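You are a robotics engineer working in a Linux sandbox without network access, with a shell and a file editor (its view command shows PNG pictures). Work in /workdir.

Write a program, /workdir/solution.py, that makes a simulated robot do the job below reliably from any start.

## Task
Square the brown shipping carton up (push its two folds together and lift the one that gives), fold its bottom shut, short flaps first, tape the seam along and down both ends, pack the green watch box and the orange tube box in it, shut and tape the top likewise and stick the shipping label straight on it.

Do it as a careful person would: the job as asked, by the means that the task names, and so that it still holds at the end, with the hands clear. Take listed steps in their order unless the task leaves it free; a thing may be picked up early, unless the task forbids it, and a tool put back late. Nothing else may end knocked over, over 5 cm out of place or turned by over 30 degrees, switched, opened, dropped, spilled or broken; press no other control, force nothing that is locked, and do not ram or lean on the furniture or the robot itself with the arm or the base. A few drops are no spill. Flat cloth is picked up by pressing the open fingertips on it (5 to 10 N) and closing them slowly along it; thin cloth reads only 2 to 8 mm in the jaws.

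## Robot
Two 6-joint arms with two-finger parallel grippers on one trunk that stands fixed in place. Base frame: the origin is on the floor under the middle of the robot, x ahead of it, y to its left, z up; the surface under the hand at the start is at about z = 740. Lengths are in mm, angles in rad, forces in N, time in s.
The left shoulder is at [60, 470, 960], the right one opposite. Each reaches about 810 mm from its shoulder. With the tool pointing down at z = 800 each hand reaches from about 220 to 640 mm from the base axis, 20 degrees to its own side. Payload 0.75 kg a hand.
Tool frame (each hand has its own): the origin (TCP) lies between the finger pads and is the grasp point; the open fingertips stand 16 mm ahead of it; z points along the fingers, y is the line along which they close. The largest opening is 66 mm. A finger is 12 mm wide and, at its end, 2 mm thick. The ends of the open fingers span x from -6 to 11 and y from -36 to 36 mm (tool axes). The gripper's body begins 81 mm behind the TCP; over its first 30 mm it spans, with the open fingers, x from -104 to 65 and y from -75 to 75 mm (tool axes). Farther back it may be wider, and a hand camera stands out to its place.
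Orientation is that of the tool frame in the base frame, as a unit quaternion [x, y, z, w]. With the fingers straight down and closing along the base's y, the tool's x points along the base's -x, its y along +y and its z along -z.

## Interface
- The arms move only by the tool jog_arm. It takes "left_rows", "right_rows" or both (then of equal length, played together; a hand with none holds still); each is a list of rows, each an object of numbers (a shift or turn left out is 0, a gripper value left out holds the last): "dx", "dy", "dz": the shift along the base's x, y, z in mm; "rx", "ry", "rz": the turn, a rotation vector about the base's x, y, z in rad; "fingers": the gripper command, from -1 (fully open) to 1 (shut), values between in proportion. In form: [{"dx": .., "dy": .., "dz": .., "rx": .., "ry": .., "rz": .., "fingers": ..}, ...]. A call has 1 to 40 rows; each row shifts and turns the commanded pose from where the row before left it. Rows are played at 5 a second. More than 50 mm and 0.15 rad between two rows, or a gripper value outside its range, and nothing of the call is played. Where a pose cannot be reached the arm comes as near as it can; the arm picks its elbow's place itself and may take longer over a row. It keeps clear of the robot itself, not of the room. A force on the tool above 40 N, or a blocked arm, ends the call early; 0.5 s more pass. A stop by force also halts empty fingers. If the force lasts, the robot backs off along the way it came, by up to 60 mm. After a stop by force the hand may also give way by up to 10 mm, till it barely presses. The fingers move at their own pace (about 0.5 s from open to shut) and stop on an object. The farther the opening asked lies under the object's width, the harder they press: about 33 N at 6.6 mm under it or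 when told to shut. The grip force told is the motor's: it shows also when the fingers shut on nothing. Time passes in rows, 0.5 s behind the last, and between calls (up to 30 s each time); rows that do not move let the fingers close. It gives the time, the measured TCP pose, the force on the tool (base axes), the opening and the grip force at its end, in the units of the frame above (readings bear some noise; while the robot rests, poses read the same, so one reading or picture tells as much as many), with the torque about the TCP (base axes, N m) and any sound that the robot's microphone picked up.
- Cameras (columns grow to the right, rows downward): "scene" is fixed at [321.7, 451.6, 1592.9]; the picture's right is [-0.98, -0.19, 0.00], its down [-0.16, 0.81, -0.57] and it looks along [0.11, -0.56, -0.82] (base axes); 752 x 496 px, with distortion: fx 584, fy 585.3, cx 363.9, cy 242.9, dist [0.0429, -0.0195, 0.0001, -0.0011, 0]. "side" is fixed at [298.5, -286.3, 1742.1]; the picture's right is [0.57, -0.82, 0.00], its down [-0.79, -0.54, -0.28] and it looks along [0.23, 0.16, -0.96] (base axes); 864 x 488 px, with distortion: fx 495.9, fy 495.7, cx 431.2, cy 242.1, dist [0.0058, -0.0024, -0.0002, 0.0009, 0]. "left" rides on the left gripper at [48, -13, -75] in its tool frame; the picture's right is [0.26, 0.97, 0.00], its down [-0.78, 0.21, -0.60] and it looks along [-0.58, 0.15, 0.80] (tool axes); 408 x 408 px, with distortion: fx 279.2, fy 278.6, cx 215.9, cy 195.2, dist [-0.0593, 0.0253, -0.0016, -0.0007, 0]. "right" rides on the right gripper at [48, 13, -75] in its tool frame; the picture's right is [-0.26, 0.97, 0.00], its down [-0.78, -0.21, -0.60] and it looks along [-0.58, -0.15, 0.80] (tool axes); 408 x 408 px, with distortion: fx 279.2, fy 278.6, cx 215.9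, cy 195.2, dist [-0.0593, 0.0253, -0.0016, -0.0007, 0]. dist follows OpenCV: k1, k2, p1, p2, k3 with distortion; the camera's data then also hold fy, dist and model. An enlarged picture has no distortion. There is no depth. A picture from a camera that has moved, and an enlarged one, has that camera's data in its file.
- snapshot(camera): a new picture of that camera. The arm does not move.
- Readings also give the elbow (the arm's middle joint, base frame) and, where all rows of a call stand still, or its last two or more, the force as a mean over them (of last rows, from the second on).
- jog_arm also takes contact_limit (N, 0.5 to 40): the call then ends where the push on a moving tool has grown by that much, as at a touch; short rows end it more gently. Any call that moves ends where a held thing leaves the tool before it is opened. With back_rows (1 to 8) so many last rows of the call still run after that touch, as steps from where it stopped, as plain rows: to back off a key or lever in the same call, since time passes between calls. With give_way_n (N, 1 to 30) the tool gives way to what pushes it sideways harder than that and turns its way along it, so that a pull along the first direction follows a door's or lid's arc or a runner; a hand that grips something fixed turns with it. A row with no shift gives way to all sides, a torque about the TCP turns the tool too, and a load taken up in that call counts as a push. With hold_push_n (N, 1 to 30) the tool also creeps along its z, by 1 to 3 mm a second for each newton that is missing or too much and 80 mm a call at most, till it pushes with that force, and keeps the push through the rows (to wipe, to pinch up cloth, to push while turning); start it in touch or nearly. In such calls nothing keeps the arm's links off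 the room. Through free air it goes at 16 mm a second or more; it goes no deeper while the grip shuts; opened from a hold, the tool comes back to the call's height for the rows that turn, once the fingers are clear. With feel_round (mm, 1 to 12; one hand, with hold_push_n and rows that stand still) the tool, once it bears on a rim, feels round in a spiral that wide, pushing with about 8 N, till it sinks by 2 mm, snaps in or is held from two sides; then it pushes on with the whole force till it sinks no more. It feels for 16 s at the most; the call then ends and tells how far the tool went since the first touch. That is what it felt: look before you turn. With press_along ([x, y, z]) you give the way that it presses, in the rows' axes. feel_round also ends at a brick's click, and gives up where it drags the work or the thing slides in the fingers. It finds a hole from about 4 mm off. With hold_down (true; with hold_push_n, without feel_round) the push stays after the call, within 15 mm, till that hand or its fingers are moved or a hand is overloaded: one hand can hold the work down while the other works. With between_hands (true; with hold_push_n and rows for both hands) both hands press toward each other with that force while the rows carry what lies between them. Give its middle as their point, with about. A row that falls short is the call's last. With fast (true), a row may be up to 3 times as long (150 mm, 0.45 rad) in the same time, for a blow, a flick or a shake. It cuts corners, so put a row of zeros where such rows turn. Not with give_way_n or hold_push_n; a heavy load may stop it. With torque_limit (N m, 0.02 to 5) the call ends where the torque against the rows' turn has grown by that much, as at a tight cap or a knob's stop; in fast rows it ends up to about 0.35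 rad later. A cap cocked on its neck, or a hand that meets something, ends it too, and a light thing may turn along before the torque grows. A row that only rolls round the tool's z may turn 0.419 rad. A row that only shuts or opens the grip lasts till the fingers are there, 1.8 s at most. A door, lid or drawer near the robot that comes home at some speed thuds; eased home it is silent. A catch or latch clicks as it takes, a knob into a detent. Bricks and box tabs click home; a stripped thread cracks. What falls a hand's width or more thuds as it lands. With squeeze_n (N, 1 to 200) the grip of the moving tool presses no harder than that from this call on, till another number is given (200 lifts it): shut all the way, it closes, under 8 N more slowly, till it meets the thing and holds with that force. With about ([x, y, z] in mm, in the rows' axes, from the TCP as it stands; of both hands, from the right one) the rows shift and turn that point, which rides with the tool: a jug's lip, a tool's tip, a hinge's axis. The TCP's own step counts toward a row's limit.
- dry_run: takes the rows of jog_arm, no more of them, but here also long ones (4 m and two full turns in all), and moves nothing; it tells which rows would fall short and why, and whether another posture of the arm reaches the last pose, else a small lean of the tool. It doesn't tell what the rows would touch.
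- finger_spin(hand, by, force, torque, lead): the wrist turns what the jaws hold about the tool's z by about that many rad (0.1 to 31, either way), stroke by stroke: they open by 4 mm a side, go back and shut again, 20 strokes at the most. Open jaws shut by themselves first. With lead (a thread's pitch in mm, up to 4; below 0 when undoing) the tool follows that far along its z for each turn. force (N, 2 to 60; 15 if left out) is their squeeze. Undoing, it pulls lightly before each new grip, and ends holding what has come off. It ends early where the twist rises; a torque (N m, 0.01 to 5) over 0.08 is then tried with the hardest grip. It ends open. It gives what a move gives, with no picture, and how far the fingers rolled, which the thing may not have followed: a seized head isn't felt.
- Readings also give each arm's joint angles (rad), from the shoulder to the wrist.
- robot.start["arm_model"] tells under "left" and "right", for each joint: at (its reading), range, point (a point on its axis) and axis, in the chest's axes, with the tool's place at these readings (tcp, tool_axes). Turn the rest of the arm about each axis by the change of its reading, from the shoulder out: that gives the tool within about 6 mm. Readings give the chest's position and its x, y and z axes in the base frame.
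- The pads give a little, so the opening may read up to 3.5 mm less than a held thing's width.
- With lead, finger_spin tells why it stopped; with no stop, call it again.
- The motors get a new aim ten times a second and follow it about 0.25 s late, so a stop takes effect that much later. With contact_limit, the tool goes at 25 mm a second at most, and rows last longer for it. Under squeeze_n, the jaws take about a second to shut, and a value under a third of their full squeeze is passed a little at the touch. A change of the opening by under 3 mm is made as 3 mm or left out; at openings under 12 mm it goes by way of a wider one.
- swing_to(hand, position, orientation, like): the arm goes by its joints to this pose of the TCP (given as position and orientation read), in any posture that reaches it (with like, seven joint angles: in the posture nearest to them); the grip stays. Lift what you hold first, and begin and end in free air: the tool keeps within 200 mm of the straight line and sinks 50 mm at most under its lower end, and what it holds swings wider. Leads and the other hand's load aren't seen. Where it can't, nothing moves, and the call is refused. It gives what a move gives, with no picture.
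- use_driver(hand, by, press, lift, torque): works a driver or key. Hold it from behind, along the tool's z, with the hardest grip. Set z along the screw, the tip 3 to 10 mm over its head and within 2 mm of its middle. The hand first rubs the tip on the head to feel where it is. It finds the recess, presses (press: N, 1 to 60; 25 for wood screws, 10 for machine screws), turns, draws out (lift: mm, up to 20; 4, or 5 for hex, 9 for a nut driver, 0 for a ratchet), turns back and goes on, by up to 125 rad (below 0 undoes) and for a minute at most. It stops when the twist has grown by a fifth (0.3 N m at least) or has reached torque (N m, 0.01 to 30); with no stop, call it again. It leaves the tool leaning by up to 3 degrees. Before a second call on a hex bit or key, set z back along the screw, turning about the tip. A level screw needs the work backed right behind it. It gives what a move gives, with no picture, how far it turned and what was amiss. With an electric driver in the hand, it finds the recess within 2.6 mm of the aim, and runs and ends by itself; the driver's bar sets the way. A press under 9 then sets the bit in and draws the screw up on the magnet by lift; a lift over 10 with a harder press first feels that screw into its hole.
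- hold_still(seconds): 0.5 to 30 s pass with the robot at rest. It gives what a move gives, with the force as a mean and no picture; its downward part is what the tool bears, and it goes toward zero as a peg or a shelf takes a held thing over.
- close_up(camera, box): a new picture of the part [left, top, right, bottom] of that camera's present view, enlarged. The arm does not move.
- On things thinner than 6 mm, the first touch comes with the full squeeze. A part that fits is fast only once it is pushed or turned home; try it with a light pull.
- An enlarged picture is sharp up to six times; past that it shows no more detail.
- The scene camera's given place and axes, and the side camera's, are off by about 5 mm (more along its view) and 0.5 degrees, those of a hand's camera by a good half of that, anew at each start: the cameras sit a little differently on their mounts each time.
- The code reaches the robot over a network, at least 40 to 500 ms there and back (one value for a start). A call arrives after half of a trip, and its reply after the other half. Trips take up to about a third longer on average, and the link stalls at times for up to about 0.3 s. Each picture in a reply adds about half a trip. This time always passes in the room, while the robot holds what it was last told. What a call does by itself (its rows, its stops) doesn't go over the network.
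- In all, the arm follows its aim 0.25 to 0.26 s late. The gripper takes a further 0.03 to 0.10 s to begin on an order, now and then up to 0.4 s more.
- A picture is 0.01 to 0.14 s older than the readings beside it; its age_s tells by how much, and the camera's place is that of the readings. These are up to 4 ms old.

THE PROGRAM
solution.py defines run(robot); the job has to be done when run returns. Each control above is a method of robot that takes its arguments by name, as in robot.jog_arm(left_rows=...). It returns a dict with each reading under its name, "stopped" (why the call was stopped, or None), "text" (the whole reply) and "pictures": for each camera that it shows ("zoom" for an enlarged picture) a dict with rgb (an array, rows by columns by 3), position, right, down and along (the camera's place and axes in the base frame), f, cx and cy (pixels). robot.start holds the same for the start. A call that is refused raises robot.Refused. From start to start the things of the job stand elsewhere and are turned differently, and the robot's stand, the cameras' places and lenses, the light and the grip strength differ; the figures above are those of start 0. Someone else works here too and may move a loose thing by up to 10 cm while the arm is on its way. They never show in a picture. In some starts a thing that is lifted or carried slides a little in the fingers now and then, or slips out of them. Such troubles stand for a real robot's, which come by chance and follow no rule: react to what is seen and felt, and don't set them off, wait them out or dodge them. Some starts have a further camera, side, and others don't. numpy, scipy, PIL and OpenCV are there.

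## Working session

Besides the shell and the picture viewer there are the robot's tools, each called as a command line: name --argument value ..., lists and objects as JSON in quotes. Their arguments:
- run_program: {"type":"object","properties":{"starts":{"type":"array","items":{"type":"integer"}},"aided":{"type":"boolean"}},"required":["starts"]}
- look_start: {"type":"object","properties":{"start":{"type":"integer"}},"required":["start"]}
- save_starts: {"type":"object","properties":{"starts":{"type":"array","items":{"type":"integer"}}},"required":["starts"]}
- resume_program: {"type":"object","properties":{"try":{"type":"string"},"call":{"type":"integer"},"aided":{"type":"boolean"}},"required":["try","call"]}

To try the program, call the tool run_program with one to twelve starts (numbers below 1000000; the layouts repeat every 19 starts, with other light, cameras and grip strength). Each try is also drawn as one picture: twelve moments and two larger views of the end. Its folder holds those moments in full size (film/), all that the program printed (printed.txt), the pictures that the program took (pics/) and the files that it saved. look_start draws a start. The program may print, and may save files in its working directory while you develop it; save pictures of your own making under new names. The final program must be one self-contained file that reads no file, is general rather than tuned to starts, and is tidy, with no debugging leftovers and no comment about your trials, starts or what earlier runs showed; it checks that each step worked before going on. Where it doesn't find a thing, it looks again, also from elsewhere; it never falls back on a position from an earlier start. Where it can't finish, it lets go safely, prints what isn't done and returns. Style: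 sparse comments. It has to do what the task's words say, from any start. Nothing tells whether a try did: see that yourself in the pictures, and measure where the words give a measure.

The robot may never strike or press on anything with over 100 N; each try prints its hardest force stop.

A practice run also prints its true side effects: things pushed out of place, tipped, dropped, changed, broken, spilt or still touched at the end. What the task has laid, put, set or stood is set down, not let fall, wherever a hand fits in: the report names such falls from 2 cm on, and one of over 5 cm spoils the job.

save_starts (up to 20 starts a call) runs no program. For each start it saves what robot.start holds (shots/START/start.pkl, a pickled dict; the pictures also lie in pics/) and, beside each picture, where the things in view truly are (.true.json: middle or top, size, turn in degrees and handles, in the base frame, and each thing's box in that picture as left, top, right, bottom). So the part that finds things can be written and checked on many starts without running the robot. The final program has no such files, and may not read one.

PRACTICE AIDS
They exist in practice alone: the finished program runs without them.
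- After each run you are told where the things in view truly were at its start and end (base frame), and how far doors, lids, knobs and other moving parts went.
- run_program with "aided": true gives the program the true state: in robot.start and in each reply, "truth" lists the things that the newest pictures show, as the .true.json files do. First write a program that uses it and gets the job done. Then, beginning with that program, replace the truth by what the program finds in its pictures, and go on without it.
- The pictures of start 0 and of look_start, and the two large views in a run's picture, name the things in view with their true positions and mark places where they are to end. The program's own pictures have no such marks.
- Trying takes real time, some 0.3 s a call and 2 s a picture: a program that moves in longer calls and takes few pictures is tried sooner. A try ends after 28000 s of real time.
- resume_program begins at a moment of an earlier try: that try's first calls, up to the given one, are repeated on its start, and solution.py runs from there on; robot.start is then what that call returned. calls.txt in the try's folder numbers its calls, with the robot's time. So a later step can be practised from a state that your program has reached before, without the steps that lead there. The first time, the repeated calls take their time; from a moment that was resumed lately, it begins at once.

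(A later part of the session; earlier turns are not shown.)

```bash
cd /workdir && cat src/10_motion.py src/70_tape.py
```

```text
class Arm:
    """One arm. Poses are true ones: the readings corrected by err, which the cameras find."""
    UPPER, FORE, HAND = vec(59.55, 0, 300), 300.0, 199.8
    LOW = vec(-3.05, -1.81, 0.035, -3.05, -1.83, -3.05)
    HIGH = vec(3.05, 1.22, 3.10, 3.05, 2.19, 3.05)
    STIFF = vec(80, 480, 400, 65, 85, 15) * 1000  # N mm a rad
    FRICTION = vec(1.7, 10.5, 5, 2.7, 3.3, 2) / 1000

    def __init__(self, name, start):
        self.name = name
        self.side = side = 1 if name == 'left' else -1
        self.shoulder = np.array(start['chest position']) + vec(60, 470 * side, 0)
        self.sign = vec(-side, 1, 1, -side, 1, -side)
        self.err = np.zeros(17)  # joint offsets, base shift, base tilt, camera shift, camera turn
        self.slack = np.zeros(6)
        self.tip = np.zeros(3)  # the point of the tool that presses
        self.let_go()
        self.read(start)
        self.resync()
        if name in start.get('pictures', {}):
            self.lens = Camera(start['pictures'][name])
            p, R = self.chain(self.q)[:2]
            self.mount = R.T @ (self.lens.pos - p), R.T @ self.lens.R

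    def read(self, reply):
        n = self.name
        q = np.array(reply[n + '_joint angles'])[[0, 1, 3, 4, 5, 6]]
        self.q = self.joints(np.array(reply[n + '_position']), Rotation.from_quat(reply[n + '_orientation']).as_matrix(), q)[0]
        if abs(self.q - q).max() > 0.02:
            self.q = q
        self.force = np.array(reply[n + '_force'])
        self.opening, self.squeeze = reply[n + '_opening'], reply[n + '_grip_force']

    def take(self, parts):
        """From now on the hand carries these solids, given in its own frame."""
        self.held, self.width = parts, self.opening

    def let_go(self):
        self.held, self.width = solids(), 0.0
        self.weight = 0.0, np.zeros(3)  # of what it holds, and where that bears

    def resync(self):
        self.bias = np.zeros(6)
        self.aim = self.chain(self.q + self.sag(self.q) + self.FRICTION * self.slack)[:2]
        self.goal_q, self.load = self.q.copy(), np.zeros(3)

    def chain(self, q):
        a = q * self.sign
        R = rot_z(a[0]) @ rot_y(a[1])
        elbow = self.shoulder + R @ self.UPPER
        R = R @ rot_y(a[2])
        wrist = elbow + R[:, 2] * self.FORE
        R = R @ rot_z(a[3]) @ rot_y(a[4]) @ rot_z(a[5])
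        return wrist + R[:, 2] * self.HAND, R, elbow, wrist

    def sag(self, q):
        p, R, elbow, wrist = self.chain(q)
        out = rot_z(q[0] * self.sign[0])[:, 0]
        hand = p + R @ vec(-15, 0, -100) - wrist
        moment = np.cross(hand, -Z) @ unit(wrist - elbow) * self.sign[3]
        return vec(0, -4 - 0.029 * (wrist - self.shoulder) @ out,
                   5.7 - 0.047 * (wrist - elbow) @ out - 0.033 * hand @ out, -0.067 * moment, 0, 0) / 1000

    def jacobian(self, q, tip):
        points = [p + R @ tip for p, R, _, _ in map(self.chain, q + np.vstack([np.zeros(6), 1e-4 * np.eye(6)]))]
        return (np.array(points[1:]) - points[0]).T / 1e-4

    def joints(self, p, R, near):
        """Joint angles for a pose, nearest to near, and the room left to their limits (rad)."""
        d = p - R[:, 2] * self.HAND - self.shoulder
        upper, slant = norm(self.UPPER), math.atan2(self.UPPER[0], self.UPPER[2])
        c = (d @ d - upper ** 2 - self.FORE ** 2) / (2 * upper * self.FORE)
        bend = math.acos(min(1, max(-1, c)))
        a0 = math.atan2(d[1], d[0])
        a1 = math.atan2(math.hypot(d[0], d[1]), d[2]) - slant
        a1 -= math.atan2(self.FORE * math.sin(bend), upper + self.FORE * math.cos(bend))
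        M = (rot_z(a0) @ rot_y(a1 + bend + slant)).T @ R
        both = [self.sign * vec(a0, a1, bend + slant, math.atan2(s * M[1, 2], s * M[0, 2]),
                                s * math.acos(min(1, max(-1, M[2, 2]))), math.atan2(s * M[2, 1], -s * M[2, 0]))
                for s in (1, -1)]
        q = min((near + wrap(q - near) for q in both), key=lambda q: abs(q - near).sum() + 2 * (q[4] * near[4] < 0))
        return q, min((q - self.LOW).min(), (self.HIGH - q).min(), 2 * (1 - c))

    def place(self, q, err=None):
        e = self.err if err is None else err
        p, R = self.chain(q + e[:6])[:2]
        B = rot([e[9], e[10], 0])
        return B @ (p - self.shoulder) + self.shoulder + e[6:9], B @ R

    def solve(self, p, R, near=None):
        e = self.err
        B = rot([e[9], e[10], 0]).T
        near = self.goal_q if near is None else near
        q, room = self.joints(B @ (p - self.shoulder - e[6:9]) + self.shoulder, B @ R, near + e[:6])
        q = q - e[:6]
        return q, min(room, (q - self.LOW).min(), (self.HIGH - q).min())

    def reaching(self, q, P, tip=np.zeros(3)):
        """The posture with this point of the tool at P and the wrist's joints as they are."""
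        q = q.copy()
        for _ in range(6):
            p, R = self.place(q)
            q[:3] += np.linalg.solve(self.jacobian(q, tip)[:, :3], P - p - R @ tip)
        return q

    def trace(self, poses, q):
        """Follows the poses from posture q: the least room to a limit or to a straight wrist (rad), and the last posture."""
        least = 1.0
        for (p0, R0), (p1, R1) in zip(poses[:1] + poses, poses):
            r = unrot(R1 @ R0.T)
            n = math.ceil(max(norm(p1 - p0) / 60, norm(r) / 0.25, 0.5))
            for t in np.arange(1, n + 1) / n:
                q, room = self.solve(p0 + t * (p1 - p0), rot(t * r) @ R0, q)
                least = min(least, room, abs(q[4] + self.err[4]) - 0.25, abs(q[4]) - 0.2)
        return least, q

    def postures(self, poses):
        """The two postures in which these poses can be begun, each with its room."""
        q = self.solve(*poses[0], vec(0, 0.3, 1.3, 0, 1.2, 0))[0]
        other = self.solve(*poses[0], np.r_[q[:3], wrap(q[3] + math.pi), -q[4], wrap(q[5] + math.pi)])[0]
        return [(q, self.trace(poses, q)[0]) for q in (q, other)]

    def posture(self, poses):
        return max(self.postures(poses), key=lambda t: min(t[1], 0.12) - 0.04 * (t[0][4] < 0))

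    def camera(self, q, err=None):
        e = self.err if err is None else err
        p, R = self.place(q, e)
        return p + R @ (self.mount[0] + e[11:14]), R @ rot(e[14:17]) @ self.mount[1]

    @property
    def pose(self):
        return self.place(self.q)

    @property
    def goal(self):
        return self.place(self.goal_q)

    @property
    def point(self):
        return self.pose[0] + self.pose[1] @ self.tip

    @property
    def lag(self):
        return self.goal[0] + self.goal[1] @ self.tip - self.point

    def more(self, axes=np.eye(3), most=20):
        """The load that would make up the tip's present lag along these axes."""
        A = np.atleast_2d(axes)
        J = self.jacobian(self.q, self.tip)
        f = self.load + A.T @ A @ np.linalg.inv(J / self.STIFF @ J.T + 0.2 * np.eye(3)) @ A.T @ A @ self.lag
        along = A.T @ A @ f
        return f - along * max(0, 1 - most / max(norm(along), 1e-6))

    def lead(self, q, load):
        strain = sum(f @ self.jacobian(q, at) for f, at in ((load, self.tip), (self.weight[0] * Z, self.weight[1])) if f.any()) / self.STIFF
        return self.sag(q) + self.FRICTION * self.slack + strain

    def row(self, q, load):
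        """The jog row that brings the joints to q, with their sag and friction made up for."""
        self.slack = np.clip(self.slack + (q - self.goal_q) / 0.002, -1, 1)
        self.bias *= math.exp(-abs(q - self.goal_q).max() / 0.5)
        p, R = self.chain(q + self.lead(q, load) + self.bias)[:2]
        d, r = p - self.aim[0], unrot(R @ self.aim[1].T)
        k = min(1, 49 / max(norm(d), 1), 0.147 / max(norm(r), 0.01))
        self.aim = self.aim[0] + k * d, rot(k * r) @ self.aim[1]
        self.goal_q, self.load = q, load
        return dict(zip(('dx', 'dy', 'dz', 'rx', 'ry', 'rz'), map(float, k * np.r_[d, r])))


class Rig:
    def __init__(self, robot):
        self.robot = robot
        self.arms = {h: Arm(h, robot.start) for h in HANDS}
        self.left, self.right = self.arms['left'], self.arms['right']
        self.fixed = {n: Camera(p) for n, p in robot.start.get('pictures', {}).items() if n not in HANDS}
        self.fixed_err = {n: np.zeros(6) for n in self.fixed}
        self.sounds = []

    def heard(self, reply):
        self.sounds += [word for line in reply.get('text', '').split('\n') if line.startswith('heard') for word in re.findall('rip|snap', line)]
        if 'left_position' in reply:
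            for arm in self.arms.values():
                arm.read(reply)
        return reply

    def play(self, joints, grips=None, loads=None, ramp=3, **options):
        """joints: arm -> joint angles row by row; grips: arm -> gripper value; loads: arm -> force to press with."""
        n = max(map(len, joints.values()))
        share = np.minimum(1, np.arange(1, n + 1) / min(n, ramp))[:, None]
        loads = {arm: (loads or {}).get(arm, arm.load) for arm in joints}
        loads = {arm: f if np.ndim(f) == 2 else arm.load + share * (f - arm.load) for arm, f in loads.items()}
        for first in range(0, n, 40):
            rows = {}
            for arm, qs in joints.items():
                grip = np.broadcast_to((grips or {}).get(arm, np.nan), n)
                rows[arm.name + '_rows'] = [
                    dict(arm.row(qs[min(i, len(qs) - 1)], loads[arm][i]), **({} if np.isnan(grip[i]) else {'fingers': float(grip[i])}))
                    for i in range(first, min(n, first + 40))]
            reply = self.heard(self.robot.jog_arm(**rows, **options))
            why = reply['stopped'] or ('out of reach' if 'out of reach' in reply['text'] else None)
            if why:
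                for arm in self.arms.values():
                    if arm in joints or reply['stopped']:
                        arm.resync()
            self.check_loads()
            if why:
                return why
        return None

    def check_loads(self):
        for arm in self.arms.values():
            if arm.opening < 0.4 * arm.width - 0.3:
                arm.let_go()
                raise Trouble('something slipped out of the %s hand' % arm.name)

    def move(self, ways, grips=None, loads=None, step=30, turn=0.1, rest=0, **options):
        """ways: arm -> poses (p, R), joined by straight lines; the arms' lists run in step. A load is one force, or one a pose."""
        at, ends = {arm: arm.goal for arm in ways}, [0]
        joints = {arm: [arm.goal_q] for arm in ways}
        for i in range(max(map(len, ways.values()))):
            legs = {}
            for arm, way in ways.items():
                p, R = (old if new is None else new for old, new in zip(at[arm], way[min(i, len(way) - 1)]))
                legs[arm] = at[arm], p - at[arm][0], unrot(R @ at[arm][1].T)
                at[arm] = np.asarray(p, float), R
            n = max(math.ceil(max(norm(d) / step, norm(r) / turn, 0.01) - 1e-6) for _, d, r in legs.values())
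            for arm, ((p, R), d, r) in legs.items():
                for t in np.arange(1, n + 1) / n:
                    q, room = arm.solve(p + t * d, rot(t * r) @ R, joints[arm][-1])
                    if room < 0 and room < arm.solve(*arm.goal)[1] - 0.01:
                        raise Trouble('the %s hand cannot reach %s' % (arm.name, np.round(p + t * d)))
                    joints[arm].append(q)
            ends.append(ends[-1] + n)
        rows = np.arange(1, ends[-1] + rest + 1)
        loads = {arm: f if np.ndim(f) == 1 else np.column_stack([np.interp(rows, ends, c) for c in np.vstack([arm.load, f]).T])
                 for arm, f in (loads or {}).items()}
        return self.play({arm: qs[1:] + qs[-1:] * rest for arm, qs in joints.items()}, grips, loads, **options)

    def go(self, arm, p=None, R=None, grip=None, **options):
        return self.move({arm: [(p, R)]}, None if grip is None else {arm: grip}, **options)

    def shift(self, arm, d, **options):
        return self.go(arm, arm.goal[0] + d, **options)

    def sweep(self, arm, way, grip=None):
        """way: joint angles, joined by straight lines in joint space."""
        grips, joints, q0 = None if grip is None else {arm: grip}, [], arm.goal_q

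        def towards(a, b):
            fine = [arm.chain(a + (b - a) * t)[:2] for t in np.linspace(0, 1, 9)]
            n = max(max(norm(v[0] - u[0]) / 38, norm(unrot(v[1] @ u[1].T)) / 0.125) for u, v in zip(fine, fine[1:]))
            n = max(1, math.ceil(max(8 * n, abs(b - a).max() / 0.2)))
            return [a + (b - a) * t for t in np.arange(1, n + 1) / n]

        for q1 in way:
            if q0[4] * q1[4] < 0:
                straight = q0 + (q1 - q0) * q0[4] / (q0[4] - q1[4])
                bent = vec(0, 0, 0, 0, math.copysign(0.28, q0[4]), 0)
                why = self.play({arm: joints + towards(q0, straight + bent)}, grips) or self.swing(arm, straight - bent)
                if why:
                    return why
                joints, q0 = [], straight - bent
            joints += towards(q0, q1)
            q0 = q1
        return self.play({arm: joints}, grips)

    def swing(self, arm, q):
        """Goes to q by the joints: the only way through the straight wrist."""
        arm.slack = np.clip(arm.slack + (q - arm.goal_q) / 0.002, -1, 1)
        aimed = q + arm.lead(q, arm.load) + arm.bias
        p, R = arm.chain(aimed)[:2]
        try:
            reply = self.heard(self.robot.swing_to(hand=arm.name, position=p.tolist(), orientation=Rotation.from_matrix(R).as_quat().tolist(),
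                                                   like=np.insert(aimed, 2, 0).tolist()))
        except self.robot.Refused as why:
            raise Trouble('the %s wrist cannot swing over (%s)' % (arm.name, why))
        arm.aim, arm.goal_q = (p, R), q
        if reply['stopped']:
            self.left.resync()
            self.right.resync()
        self.check_loads()
        return reply['stopped']

    def settle(self, *arms, within=1.2, tries=3):
        """In free air: closes in on the goal. It leaves off where a hand does not follow."""
        before = dict.fromkeys(arms, math.inf)
        for _ in range(tries):
            off = {arm: norm(arm.pose[0] - arm.goal[0]) for arm in before}
            before = {arm: gap for arm, gap in off.items() if within < gap < max(5, 0.7 * before[arm])}
            if not before:
                break
            goals = {arm: [arm.goal_q] for arm in before}
            for arm in before:
                arm.bias = arm.joints(*arm.aim, arm.q)[0] - arm.q - arm.lead(arm.q, arm.load)
                arm.goal_q = arm.q.copy()
            self.play(goals)

    def look(self, name):
        """A picture, with its camera at the true place."""
        cam = Camera(self.heard(self.robot.snapshot(camera=name))['pictures'][name])
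        if name in HANDS:
            arm = self.arms[name]
            R = cam.R @ arm.mount[1].T
            cam.q = arm.joints(cam.pos - R @ arm.mount[0], R, arm.q)[0]
            return cam.at(*arm.camera(cam.q))
        return self.corrected(name, cam)

    def corrected(self, name, cam, err=None):
        e, given = self.fixed_err[name] if err is None else err, getattr(cam, 'given', cam)
        cam = cam.at(given.pos + e[:3], rot(e[3:]) @ given.R)
        cam.given = given
        return cam

    def zoom(self, name, P, half):
        """An enlarged picture from a fixed camera of half mm around P."""
        cam = self.corrected(name, self.fixed[name])
        h, w = cam.rgb.shape[:2]
        s = min(half * cam.K[0, 0] / norm(P - cam.pos), h / 2)
        u, v = np.clip(cam.project(P), s, (w - s, h - s))
        box = [int(u - s), int(v - s), int(u + s), int(v + s)]
        return self.corrected(name, Camera(self.heard(self.robot.close_up(camera=name, box=box))['pictures']['zoom']))


GUN_GRIP, GUN_HOLD = vec(-47, -18, -8), rot_z(rad(-5)) @ fork(X, 49)  # the handle's end bears sideways on the camera's housing
END, TOP, LEG, LAST = LONG / 2 + CARD + 8, CARD + 8, -52, -97  # the way of the roller's axis round the carton
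UPRIGHT, LOW = 72, 24  # the gun's tilt


def gun_pose(roller, G):
    return roller + G @ (GUN_GRIP - ROLLER), G @ GUN_HOLD


def handle_course(cam):
    """The direction of the gun's handle, from its two outlines right before this camera, or None. All in the gun's frame as it was gripped."""
    L = np.log(cv2.GaussianBlur(cam.rgb.astype(np.float32), (0, 0), 1) + 12)
    tones = np.dstack([L[..., 0] - L[..., 2], 2 * L[..., 1] - L[..., 0] - L[..., 2], L.mean(2)])
    gx, gy = (cv2.Sobel(tones, -1, *d, scale=1 / 8) for d in ((1, 0), (0, 1)))
    tensor, red, planes = [(a * b).sum(2) for a, b in ((gx, gx), (gx, gy), (gy, gy))], ramp(tones[..., 1], 0, -0.3), []
    for edge, slopes, side in ((vec(-40, -18, 18), (-35, 60), 1), (vec(-66, -8, -18), (-80, -35), -1)):
        tried = corners(range(-45, 46), np.radians(np.arange(*slopes, 0.7)))
        for _ in range(2):
            c, s = np.cos(tried[:, 1:]), np.sin(tried[:, 1:])
            out = side * np.stack([s, c], 2)
            P = cam.project(edge) + out * tried[:, :1, None] + np.stack([-c, s], 2) * np.linspace(0, 140, 29)[:, None]
            xx, xy, yy = (sample(image, P) for image in tensor)
            strength = np.sqrt(np.maximum(0, 7 * (xx * s * s + 2 * xy * s * c + yy * c * c) - 6 * (xx + yy)))
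            score = (strength / (strength + 0.05) + 0.25 * sample(red, P - 30 * out, 0) - 0.5 * sample(red, P + 6 * out, 0)).mean(1)
            tried = tried[score.argmax()] + corners(np.linspace(-1, 1, 9), np.linspace(-0.012, 0.012, 9))
        if score.max() < 0.6:
            return None
        planes.append(np.cross(*cam.rays(P[score.argmax(), [0, -1]])))
    course = np.cross(*planes)
    return course / course[0]


class Taping(Shutting):
    gun_home, gun_out, sealed, swivel = None, False, False, 0.0

    def rolling(self, x, z, tilt, y=0):
        """The hand's pose with the middle of the roller at this point of the carton."""
        return gun_pose(self.carton.at(x, y, z), self.carton.R @ rot_y(rad(tilt)) @ rot(X * math.pi / 2))

    def gauge(self):
        """The gun swivels in the fingers. This finds how far that has taken the roller to the left."""
        cam = self.rig.look('right')
        p, R = self.right.place(cam.q)
        G = R @ GUN_HOLD.T
        course = handle_course(cam.at((cam.pos - p) @ G + GUN_GRIP, G.T @ cam.R))
        if course is not None and norm(course[1:]) < 0.22:
            self.swivel = course[2] * (GUN_GRIP - ROLLER)[0]

    def over_gun(self, pose, heights, aside=0):
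        """Postures above the gun's handle. The wrist is nearly straight there, so it keeps its bend."""
        right = self.right
        p, R = gun_pose(on_table(pose, ROLLER + vec(0, aside, 29)), rot_z(pose[2]))
        grip = p, rot_z(-aside / 100) @ R
        q, room = max((right.solve(*grip, vec(0, 0.3, 2, 0.5 * s, 0.5 * s, 0)) for s in (-1, 1)), key=lambda t: min(t[1], 0.1))
        if room < 0:
            raise Trouble('the tape gun is out of reach')
        return [right.reaching(q, grip[0] + up * Z) for up in heights]

    def to_gun(self, pose):
        """The way down to the gun's handle, if it is free."""
        with contextlib.suppress(Trouble):
            way = self.over_gun(pose, (130, 105, 80, 60, 45, 34, 24, 15, 7, 0), 4)
            if not self.gun_out or abs(pose[2]) < 0.8 and clearance(self.right, way, self.around(self.right, ('gun', 'table')), 66).min() > 8:
                return way
        return None

    def slide_gun(self, pose):
        """Takes a gun that lies awkwardly from above and slides it towards its place."""
        rig, right, ts = self.rig, self.right, np.linspace(0, 1, 9)
        right.tip, things = np.zeros(3), self.around(right, ('gun', 'table'))
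        paths = [pose + np.outer(ts, (x - pose[0], y - pose[1], wrap(-pose[2]))) + np.outer(np.sin(math.pi * ts), bulge)
                 for x, y in ((520, -440), (460, -440), (520, -520)) for bulge in corners((0, -70, 70), (0, -70), (0, -0.7, 0.7))]
        paths.sort(key=lambda path: -sum(min(15, gaps(placed(SHAPES['gun'], on_table(p, 0 * Z), rot_z(p[2])), things).min()) for p in path))

        def slide(k, x, pitch, flip):
            way = [(on_table(p, vec(x, GUN_GRIP[1], 28)), fork(rot_z(p[2])[:, 0], pitch, flip)) for p in paths[k]]
            return [(way[0][0] + 80 * Z, way[0][1])] + way

        options = [(k, x, pitch, flip) for k in range(0, 12, 2) for x in (-52, -100) for pitch in (85, 105, 65, 125) for flip in (1, -1)]
        option, way, q = self.choose(right, slide, options, things, opening=55, enough=12)
        self.travel(right, q, -0.7)
        rig.settle(right)
        rig.move({right: way[1:2]}, step=10)
        rig.go(right, grip=SHUT, rest=6, squeeze_n=12)
        rig.go(right, grip=SHUT, rest=3, squeeze_n=200)
        if 17 < right.opening < 27:
            rig.move({right: [(p + 4 * Z, R) for p, R in way[2:]]}, step=15, turn=0.08)
            self.lay('gun', paths[option[0]][-1])
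        rig.go(right, grip=-0.7, rest=4)
        self.leave(right, 90 * Z)
        self.find('gun', right, 1, 380)

    def take_gun(self):
        rig, right = self.rig, self.right
        pose = self.find('gun', right, 1, 380)
        if not self.gun_out and (self.gun_home is None or norm((pose - self.gun_home)[:2]) > 30):
            self.gun_home = pose
        if self.to_gun(pose) is None:
            self.slide_gun(pose)
        way = self.to_gun(self.poses['gun'])
        if way is None:
            raise Trouble('the tape gun is out of reach')
        self.travel(right, way[0], OPEN)
        self.still_there('gun', 17, 0.35)
        for part in (way[1:5], way[5:8]):
            rig.play({right: part})
            rig.settle(right)
        rig.play({right: way[8:]})
        rig.go(right, grip=SHUT, rest=6, squeeze_n=12)
        if rig.go(right, grip=SHUT, rest=3, squeeze_n=200):
            rig.go(right, grip=SHUT, rest=4)
        if not 17 < right.opening < 27:
            raise Trouble('the tape gun was missed')
        right.take(placed(GUN, -GUN_HOLD.T @ GUN_GRIP, GUN_HOLD.T))
        right.weight = 4.0, GUN_HOLD.T @ (vec(10, 0, 0) - GUN_GRIP)
        right.tip = GUN_HOLD.T @ (ROLLER - GUN_GRIP)
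        del self.things['gun']
        self.gun_out = True
        rig.play({right: way[::-1]})
        self.note('gun')

    def roll(self, x, z, tilt, push, steer=Y, press=0 * X, y=0, **options):
        """Tells where the roller has got to. The way is trimmed by the hand's lag along steer, and by the gun's play along press."""
        right, box = self.right, self.carton
        for _ in range(3):
            give, aim = self.give, vec(x, y - self.swivel, z)
            p, R = self.rolling(x, z, tilt, aim[1])
            if self.rig.move({right: [(p + box.R @ (self.trim * steer + give * press), R)]},
                             loads={right: box.R @ vec(push[0], 0, push[1])}, step=6, turn=0.05, **options):
                raise Trouble('the tape gun was held up')
            at = (right.point - box.p) @ box.R
            self.trim = np.clip(self.trim + 0.7 * (aim - at), -25, 25) * steer
            self.give = np.clip((at - aim) @ press + 3, 0, 30)
            self.gauge()
            self.note('%d %d %d' % (x, z, tilt))
            if self.give < give + 4 or x == LAST:
                break
        return at

    def begin_tape(self):
        """Up the far wall and round its edge. The tape is heard to come off the roll where it takes, and to snap where it is lost."""
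        rig, left, right, box = self.rig, self.left, self.right, self.carton
        roll = functools.partial(self.roll, y=5)  # the left flap stands a little proud, and the roller must get onto it
        self.trim, self.give, self.swivel = np.zeros(3), 0, 0.0
        self.travel(right, right.solve(*self.rolling(END + 28, LEG - 10, 74, 2), vec(0.8, 0.3, 1.5, 1, 1, 1.5))[0])
        rig.settle(right)
        rig.move({left: [(None, None)]}, loads={left: box.R @ vec(4, 0, -23)})
        self.gauge()
        self.note('ready')
        roll(END, LEG, 80, (-4.5, 0), Y + Z, -X, rest=3)
        rig.sounds.clear()
        for z, tilt in ((-36, 78), (-20, 75)):
            roll(END, z, tilt, (-4.5, 0), Y + Z, -X)
        if rig.sounds[-1:] != ['rip']:
            self.leave(right, (20 + self.give) * box.R[:, 0], 35 * box.R[:, 0] + 100 * Z)
            return False
        rig.sounds.clear()
        wall = roll(END, -5, UPRIGHT, (-4.5, 0), Y + Z, -X)[0] + 2
        self.trim -= 10 * Y  # as the wall's push ends, the arm springs to the left
        roll(wall + 2, 6, UPRIGHT, (-6, 0), Y + Z)
        self.trim -= 3 * Y
        at, up = roll(wall + 1, TOP + 5, UPRIGHT, (-5, 0), Y + Z), 5
        while at[0] > wall - 17 and up < 28:
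            at, up = roll(wall - 8, TOP + up, UPRIGHT, (-3, 0), Y + 0.7 * Z), up + 4
        unbroken = 'snap' not in rig.sounds
        rig.sounds.clear()
        roll(wall - 10, TOP, UPRIGHT, (-3, -8))
        self.trim += 5 * Y
        if roll(70, TOP, UPRIGHT, (-2, -7), Y, -Z)[0] < 80 and unbroken and set(rig.sounds) == {'rip'}:
            return True
        self.leave(right, (25 + self.give) * Z + 15 * box.R[:, 0], 100 * Z + 30 * box.R[:, 0])
        return False

    def along_seam(self):
        """The gun stays upright for as long as the arm allows, since that pries least at the fingers."""
        rig, left, box, roll = self.rig, self.left, self.carton, self.roll
        way = [(None, None), (left.goal[0] + 18 * Z, None)] + [self.pressing(*ASIDE, up, 35, *self.holding) for up in (18, 0, 0)]
        rig.move({left: way}, loads={left: [0 * Z] * 4 + [box.R @ vec(-2, 0, -20)]}, step=8, rest=2)
        self.note('aside')
        rig.sounds.clear()
        turn = next((x for x in np.arange(-END - 16, -30, 4) if norm((box.at(x, 0, 0) - self.right.shoulder)[:2]) > 368), -30)
        for x in np.linspace(70, max(turn, LAST), 6)[1:]:
            roll(x, TOP, UPRIGHT, (-2, -6), Y, -Z)
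        if 'snap' not in rig.sounds:
            self.lower_gun(turn)
            for x in np.linspace(turn, LAST, 3) if turn > LAST + 8 else ():
                roll(x, TOP, LOW, (-2, -6), Y, -Z)
        if 'snap' not in rig.sounds and rig.sounds.count('rip') > 3:
            return True
        self.leave(self.right, (25 + self.give) * Z, 80 * Z + 20 * box.R[:, 0])
        return False

    def lower_gun(self, x):
        """Turns the gun from upright to low about the hovering roller. The wrist passes through straight, and near the shoulder."""
        rig, right, z = self.rig, self.right, TOP + 20
        spot = self.carton.at(x, 0, z)
        rig.move({right: [(right.goal[0] + (spot[2] - right.point[2]) * Z, None), self.rolling(x, z, UPRIGHT)]}, loads={right: 0 * Z}, step=8)
        q0 = right.goal_q
        q1 = right.solve(*self.rolling(x, z, LOW), q0 * (1, 1, 1, 1, -1, 1))[0]

        def bent(angle):
            return right.reaching(q0 + (q1 - q0) * (q0[4] - angle) / (q0[4] - q1[4]), spot, right.tip)

        if (rig.play({right: [bent(a) for a in np.linspace(q0[4], 0.16, 12)]}) or rig.swing(right, bent(-0.16))
                or rig.play({right: [bent(a) for a in np.linspace(-0.16, q1[4], 14)]})):
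            raise Trouble('the tape gun was held up')
        rig.settle(right)
        self.trim, self.give = np.zeros(3), 0
        self.gauge()
        self.note('after')

    def down_near_wall(self):
        """Pressed on this wall, the gun swivels to the right in the fingers, so it is aimed to the left."""
        rig, right, box = self.rig, self.right, self.carton
        roll = functools.partial(self.roll, tilt=LOW)
        for z in (TOP + 16, -4):
            roll(-END - 16, z, push=(0, 0), steer=Y + Z, y=6)
        self.give = 0
        roll(-END, -4, push=(7.5, -1), press=X, y=6)
        joined = 'snap' not in rig.sounds
        rig.sounds.clear()
        for z in (-19, -34, LEG + 4):
            roll(-END, z, push=(7.5, -1), press=X, y=4)
        self.note('near leg')
        laid = rig.sounds[:1] == ['rip']
        self.leave(right, -(25 + self.give) * box.R[:, 0] - 4 * Z, -(30 + self.give) * box.R[:, 0] + 100 * Z)
        self.note('taped')
        return joined and laid

    def put_gun_back(self):
        rig, right = self.rig, self.right
        way = self.over_gun(self.gun_home, (130, 110, 90, 70, 52, 37, 25, 20, 15, 10, 5, 0))
        self.travel(right, way[0])
        rig.play({right: way[1:7]})
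        rig.settle(right, within=3)
        right.let_go()
        rig.play({right: way[7:] + way[-1:] * 2}, contact_limit=20)
        self.note('gun down')
        rig.go(right, grip=OPEN, rest=4)
        rig.play({right: [q for q in way[::-1] if right.place(q)[0][2] > right.pose[0][2]]})
        self.lay('gun', self.gun_home)
        self.gun_out = False

    def stow_gun(self):
        if self.gun_out:
            self.take_gun()
            self.put_gun_back()

    def run_tape(self):
        left, right = self.left, self.right
        self.stow_gun()
        self.bring_carton(self.place, 25 if self.carton.p[0] < 415 else 8)  # farther out, the shoulder can hardly lift the gun
        if self.carton.lower[LEFT] < 45 and self.carton.upper[LEFT] < 12:
            self.crease(55, {right: LEFT})
            self.see_carton(right)
        self.fold_long_flaps()
        self.hold_seam()
        for _ in range(3):
            self.take_gun()
            begun = self.begin_tape()
            self.sealed = begun and self.along_seam() and self.down_near_wall()
            self.taped(self.sealed)
            self.put_gun_back()
            if begun:
                break
        self.release_seam()
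        self.park(left)
        self.see_carton(right)

    def tape_shut(self):
        if not self.sealed:
            self.run_tape()
        sealed, self.sealed = self.sealed, False
        if not sealed or self.carton.upper.min() < 80:
            raise Trouble('the tape does not run all along the seam')

    def taped(self, *what):
        pass
```

```bash
cd /workdir && cat src/85_job.py src/50_hands.py src/25_things.py src/00_geometry.py; ls runs | tail -25
```

```text
class Job(Labelling):
    def steps(self):
        def shut(end):
            return [('fold the far short flap of the ' + end, lambda: self.fold_short_flap(FAR)),
                    ('fold the near short flap of the ' + end, lambda: self.fold_short_flap(NEAR)),
                    ('fold the long flaps of the %s and tape them' % end, self.tape_shut)]

        return [('find the things', self.survey), ('square the carton', self.square), *shut('bottom'),
                ('turn the carton over', self.turn_over), ('open its top', self.splay),
                ('pack the green box', self.pack_green), ('pack the orange box', self.pack_orange), *shut('top'),
                ('stick the label on', self.label), ('put the tape gun back and clear the hands', self.finish)]

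    def finish(self):
        self.stow_gun()
        self.park(self.right)

    def free(self, arm):
        """Takes a hand off the work. It keeps a box or the label that it carries, and puts the gun back."""
        if self.carried and not self.holds(*self.carried[:2]):
            self.carried = None
        if self.carried and self.carried[0] is arm or self.label_grip and arm is self.left:
            return self.leave(arm, max(0, TABLE + 230 - arm.point[2]) * Z)
        if arm.weight[0] and arm.opening > 15:
            self.leave(arm, 60 * Z)
            return self.put_gun_back()
        arm.let_go()
        if arm is self.left and self.on_seam:
            return self.release_seam()
        if arm.point[2] < TABLE + 280:
            grip = {arm: max(OPEN, 1 - (arm.opening + 20) / 33)} if arm.opening > 1 and arm.squeeze > 3 else None
            self.rig.move({arm: [(None, None)]}, grip, {arm: 0 * Z}, rest=2, squeeze_n=200)
            self.leave(arm, 15 * Z - 30 * arm.goal[1][:, 2], 70 * Z - 60 * arm.goal[1][:, 2])

    def recover(self, why):
        for arm in (self.right, self.left):
            self.free(arm)
        empty = [arm for arm in (self.left, self.right) if not len(arm.held)]
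        for arm in empty:
            self.park(arm)
        if self.carton:
            self.see_carton(empty[-1])

    def persist(self, name, step, tries=10):
        trouble = None
        for attempt in range(tries):
            self.retries = attempt
            try:
                if trouble:
                    print('Trying again to %s: %s.' % (name, trouble))
                    self.recover(trouble)
                return step()
            except (Trouble, self.rig.robot.Refused) as why:
                trouble = why
        raise trouble

    def give_up(self):
        """Sets a carried box back where it was taken, and clears the hands."""
        if self.carried:
                self.set_back()
        for act in (self.free, self.park):
            for arm in (self.right, self.left):
                    act(arm)


TIP = vec(0, 0, 16)
WORK = grid((300, 580), (-380, 20), TABLE + 40, 57)
WEDGE = 33  # degrees between a finger's pad and its back


class Hands:
    """Moves that keep clear of the known things."""

    def __init__(self, robot):
        self.rig = Rig(robot)
        self.left, self.right = self.rig.left, self.rig.right
        self.things, self.poses, self.rests, self.grey = {}, {}, {}, {}
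        self.rng = np.random.default_rng(0)
        self.carton = self.carried = None
        self.tried, self.retries = set(), 0

    def around(self, arm, without=(), extra=()):
        parts = [solids()] + [s for name, s in self.things.items() if name not in without] + list(extra)
        if self.carton and 'carton' not in without:
            parts.append(self.carton.panels())
        if 'arm' not in without:
            parts.append(arm_solids(self.other(arm)))
        return np.concatenate(parts)

    def rate(self, arm, way, things, opening=None, skip=0, enough=20):
        """How much room a way leaves, in mm or the like, and the posture to begin it in."""
        q, room = arm.posture(way)
        if room < 0:
            return -100 + room, q
        qs = [q]
        for pose in way[1:]:
            qs.append(arm.solve(*pose, qs[-1])[0])
        return min(enough, 150 * room, clearance(arm, qs, things, opening, skip).min()), q

    def best(self, arm, way_for, options, things, **how):
        """The earliest option whose way leaves ample room, else the roomiest: the room, the option, its way and its posture."""
        best, top = None, -1e9
        for i, option in enumerate(options):
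            way = way_for(*option)
            room, q = self.rate(arm, way, things, **how)
            score = room - 0.1 * i - 5 * (q[4] < 0) - 0.3 * abs(q - arm.goal_q).sum()
            if score > top:
                best, top = (room, option, way, q), score
            if top >= how.get('enough', 20) - 1 - 0.1 * i:
                break
        return best

    def choose(self, arm, way_for, options, things, least=2, **how):
        best = self.best(arm, way_for, options, things, **how)
        self.chosen(arm, way_for, best)
        if best[0] < least:
            raise Trouble('the %s hand has no room' % arm.name)
        return best[1:]

    def chosen(self, arm, way_for, best):
        pass

    def other(self, arm):
        return self.left if arm is self.right else self.right

    def travel(self, arm, q, grip=None):
        for _ in range(3):
            if arm.q[2] < 0.25:  # rows cannot steer a stretched arm
                arm.resync()
                self.rig.swing(arm, arm.q + vec(0, -0.3, 0.45, 0, -0.15, 0))
            opening, things = arm.opening if grip is None else max(arm.opening, 33 * (1 - grip)), self.around(arm)
            way = next(filter(None, (find_way(arm, arm.goal_q, q, things, opening, margin) for margin in (28, 18, 10))), None)
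            if way is None:
                raise Trouble('no free way for the %s hand' % arm.name)
            why = self.rig.sweep(arm, way, grip)
            if not why and abs(arm.q - q).max() < 0.2 and norm(arm.pose[0] - arm.goal[0]) < 25:
                return
            if why and why != 'out of reach':
                break
            arm.resync()
        raise Trouble('the %s hand was held up (%s)' % (arm.name, why))

    def hold(self, arm, parts):
        p, R = arm.pose
        arm.take(placed(parts, -R.T @ p, R.T))

    def leave(self, arm, *shifts, grip=None, step=15):
        """Takes the load off and draws the hand away, nearer to its shoulder where it would be out of reach."""
        p, R = arm.goal
        way, home = [], unit((arm.shoulder - p) * (1, 1, 0))
        for d in shifts:
            way.append(next(((p + d + k * home, R) for k in range(0, 60, 4) if arm.solve(p + d + k * home, R)[1] > 0.005), (p, R)))
        self.rig.move({arm: way}, None if grip is None else {arm: grip}, {arm: 0 * Z}, step=step)

    def share(self, name, points, postures={}):
        """How many of the points a camera would see."""
        rig = self.rig
        if name in HANDS:
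            arm = rig.arms[name]
            cam = arm.lens.at(*arm.camera(postures.get(arm, arm.q)))
        else:
            cam = rig.corrected(name, rig.fixed[name])
        parts = np.concatenate([in_sight(arm, cam, postures.get(arm, arm.q)) for arm in rig.arms.values()])
        return np.mean(cam.inside(cam.project(points), 5) & ~hidden(cam.pos, points, parts))

    def park(self, arm, grip=None):
        """Out of the other arm's way and of the fixed cameras' sight."""
        postures = [arm.solve(vec(x, y * arm.side, z), fork(X, 90), vec(0, 0, 1.5, 0, 1.5, 0))[0]
                    for x, y, z in ((300, 380, 1080), (260, 300, 1120), (300, 560, 1080), (240, 700, 1100))]
        worth = [sum(self.share(name, WORK, {arm: q}) for name in self.rig.fixed) - 0.04 * i for i, q in enumerate(postures)]
        q = postures[np.argmax(worth)]
        if abs(q - arm.goal_q).max() > 0.01:
            self.travel(arm, q, grip)


LONG, SHORT, HEIGHT, FLAP, CARD = 210.0, 150.0, 106.0, 76.0, 3.5
SPAN = LONG + SHORT
FAR, LEFT, NEAR, RIGHT = range(4)


class Carton:
    """The opened carton. Its frame lies in the middle of the upper rim, x along the seam. Flap angles: 0 straight, 90 shut."""

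    def __init__(self, p, R, skew=0.0, upper=(0, 0, 0, 0), lower=(0, 0, 0, 0)):
        self.p, self.R, self.skew = np.array(p, float), R, skew
        self.upper, self.lower = np.array(upper, float), np.array(lower, float)

    def but(self, **changes):
        return Carton(**{**self.__dict__, **changes})

    @property
    def yaw(self):
        return math.atan2(self.R[1, 0], self.R[0, 0])

    @property
    def pose(self):
        return vec(*self.p[:2], self.yaw)

    def moved(self, pose):
        return self.but(p=vec(*pose[:2], self.p[2]), R=rot_z(pose[2]))

    def solid(self):
        return block(self.at(0, 0, 2 - HEIGHT / 2), self.R, (LONG + 12, SHORT + 12, HEIGHT + 14))

    def at(self, *P):
        return self.p + self.R @ vec(*P)

    def heading(self, degrees):
        return self.R @ rot_z(rad(degrees))[:, 0]

    def hinge(self, side):
        """The middle of a wall's upper crease, its direction, the wall's outward normal and half its length."""
        across = self.heading(90 - self.skew)
        arms = [self.R[:, 0] * LONG / 2, across * SHORT / 2, -self.R[:, 0] * LONG / 2, -across * SHORT / 2]
        along = unit(arms[(side + 1) % 4])
        return self.p + arms[side] - self.R[:, 2] * 4 * (side % 2 == 0), along, np.cross(along, self.R[:, 2]), norm(arms[(side + 1) % 4])

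    def on_flap(self, side, angle, r, aside=0.0, off=CARD):
        """The point r from the crease and off from the inner face, and the flap's outward normal."""
        p, along, out, _ = self.hinge(side)
        c, s = math.cos(rad(angle)), math.sin(rad(angle))
        normal = c * out + s * self.R[:, 2]
        return p + r * (c * self.R[:, 2] - s * out) + aside * along + off * normal, normal

    def panels(self):
        """Solids for the four walls, the upper flaps and the lower flaps."""
        walls, flaps, up = [], [[], []], self.R[:, 2]
        for side in range(4):
            p, _, out, half = self.hinge(side)
            tall = HEIGHT - 8 * (side % 2 == 0)
            walls.append(block(p + (CARD * out - tall * up) / 2, frame(up, out), (2 * half, CARD, tall)))
            for end, angle, crease, way in ((0, self.upper[side], p, up), (1, self.lower[side], p - tall * up, -up)):
                c, s = math.cos(rad(angle)), math.sin(rad(angle))
                d, normal = c * way - s * out, c * out + s * way
                flaps[end].append(block(crease + (FLAP * d + CARD * normal) / 2, frame(d, normal), (2 * half - 7, CARD, FLAP)))
        return np.concatenate(walls + flaps[0] + flaps[1])


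# The tape gun in its own frame: lying on its side, x from the handle to the roller, z up.
ROLLER, ROLLER_RADIUS = vec(141.5, -50.5, 0), 12.0
GUN = solids(corners((-153, -27), (-30, -6), (-18, 18)), corners((-20, 90), (-47, 63), (-29, 29)), corners((90, 153), (-62, -20), (-29, 27)))

GOODS = {'green': vec(90, 55, 42), 'orange': vec(105, 38, 38)}
LABEL, FEEDER, BOARD = vec(114, 76), vec(118, 120, 75), vec(190, 160, 9)


def leaflet_solids(half=210):
    return solids(*[corners((x, 97), (-half, half), (0, z)) for x, z in ((-96, 50), (-63, 120), (-17, 190), (30, 265))])
"""Squares a flat shipping carton, tapes its bottom, packs two boxes in it, tapes its top and labels it."""
import contextlib
import copy
import functools
import itertools
import math
import re
import numpy as np
import cv2
from scipy.ndimage import map_coordinates
from scipy.optimize import least_squares
from scipy.sparse.csgraph import dijkstra
from scipy.spatial.transform import Rotation

TABLE = 740.0
X, Y, Z = np.eye(3)
HANDS = ('left', 'right')
OPEN, SHUT = -1.0, 1.0
rad = math.radians


class Trouble(Exception):
    pass


def vec(*a):
    return np.array(a, float)


def norm(v):
    return float(np.linalg.norm(v))


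def unit(v):
    return np.asarray(v, float) / norm(v)


def rot(v):
    return cv2.Rodrigues(np.asarray(v, float))[0]


def unrot(R):
    return Rotation.from_matrix(R).as_rotvec()


def rot_y(a):
    c, s = math.cos(a), math.sin(a)
    return np.array([[c, 0, s], [0, 1, 0], [-s, 0, c]])


def rot_z(a):
    c, s = math.cos(a), math.sin(a)
    return np.array([[c, -s, 0], [s, c, 0], [0, 0, 1]])


def wrap(a):
    return (a + math.pi) % (2 * math.pi) - math.pi


def frame(z, y):
    """Tool axes with the fingers along z, closing as nearly along y as they can."""
    z = unit(z)
    y = unit(np.asarray(y, float) - z * np.dot(y, z))
    return np.column_stack([np.cross(y, z), y, z])


def pointing(d, pitch):
    return unit(d) * math.cos(rad(pitch)) - Z * math.sin(rad(pitch))


def chisel(d, pitch, flip=1):
    """Tool axes that point along d, pitch degrees down, with one finger above the other."""
    return frame(pointing(d, pitch), flip * pointing(d, pitch - 90))


def fork(d, pitch, flip=1):
    """Likewise with the fingers side by side; unflipped, the hand's camera is underneath."""
    return frame(pointing(d, pitch), flip * np.cross(Z, unit(d)))


def with_point(tip, P, R):
    """The pose that has this point of the tool at P."""
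    return P - R @ tip, R


class Camera:
    def __init__(self, pic):
        self.rgb = pic.get('rgb')
        self.pos = np.array(pic['position'], float)
        u, _, v = np.linalg.svd(np.column_stack([pic['right'], pic['down'], pic['along']]))
        self.R = u @ v
        self.K = np.array([[pic['f'], 0, pic['cx']], [0, pic.get('fy', pic['f']), pic['cy']], [0, 0, 1.0]])
        self.dist = np.array(pic.get('dist', np.zeros(5)), float)

    def at(self, pos, R):
        c = Camera.__new__(Camera)
        c.__dict__.update(self.__dict__, pos=pos, R=R)
        return c

    def project(self, P):
        c = (np.asarray(P, float) - self.pos) @ self.R
        z = np.maximum(c[..., 2], 1e-3)
        x, y = np.clip(c[..., 0] / z, -3, 3), np.clip(c[..., 1] / z, -3, 3)
        k1, k2, p1, p2, k3 = self.dist
        r2 = np.minimum(x * x + y * y, 1.5)
        s = 1 + r2 * (k1 + r2 * (k2 + r2 * k3))
        u = x * s + 2 * p1 * x * y + p2 * (r2 + 2 * x * x)
        v = y * s + p1 * (r2 + 2 * y * y) + 2 * p2 * x * y
        return np.stack([u * self.K[0, 0] + self.K[0, 2], v * self.K[1, 1] + self.K[1, 2]], -1)

    def rays(self, uv):
        uv = np.asarray(uv, float)
        n = cv2.undistortPoints(uv.reshape(-1, 1, 2), self.K, self.dist).reshape(-1, 2)
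        d = np.c_[n, np.ones(len(n))] @ self.R.T
        return (d / np.linalg.norm(d, axis=1, keepdims=True)).reshape(uv.shape[:-1] + (3,))

    def on_level(self, uv, z):
        d = self.rays(uv)
        return self.pos + d * ((z - self.pos[2]) / d[..., 2])[..., None]

    def inside(self, uv, margin=0):
        h, w = self.rgb.shape[:2]
        return (uv.min(-1) >= margin) & (uv[..., 0] <= w - 1 - margin) & (uv[..., 1] <= h - 1 - margin)
093_start95
094_start100
095_start102
095_start103
095_start104
095_start105
095_start106
095_start95
095_start96
095_start98
096_start110
096_start111
096_start112
096_start113
096_start114
096_start115
096_start116
096_start117
096_start118
096_start119
097_start111
097_start113
097_start114
097_start117
097_start119
```

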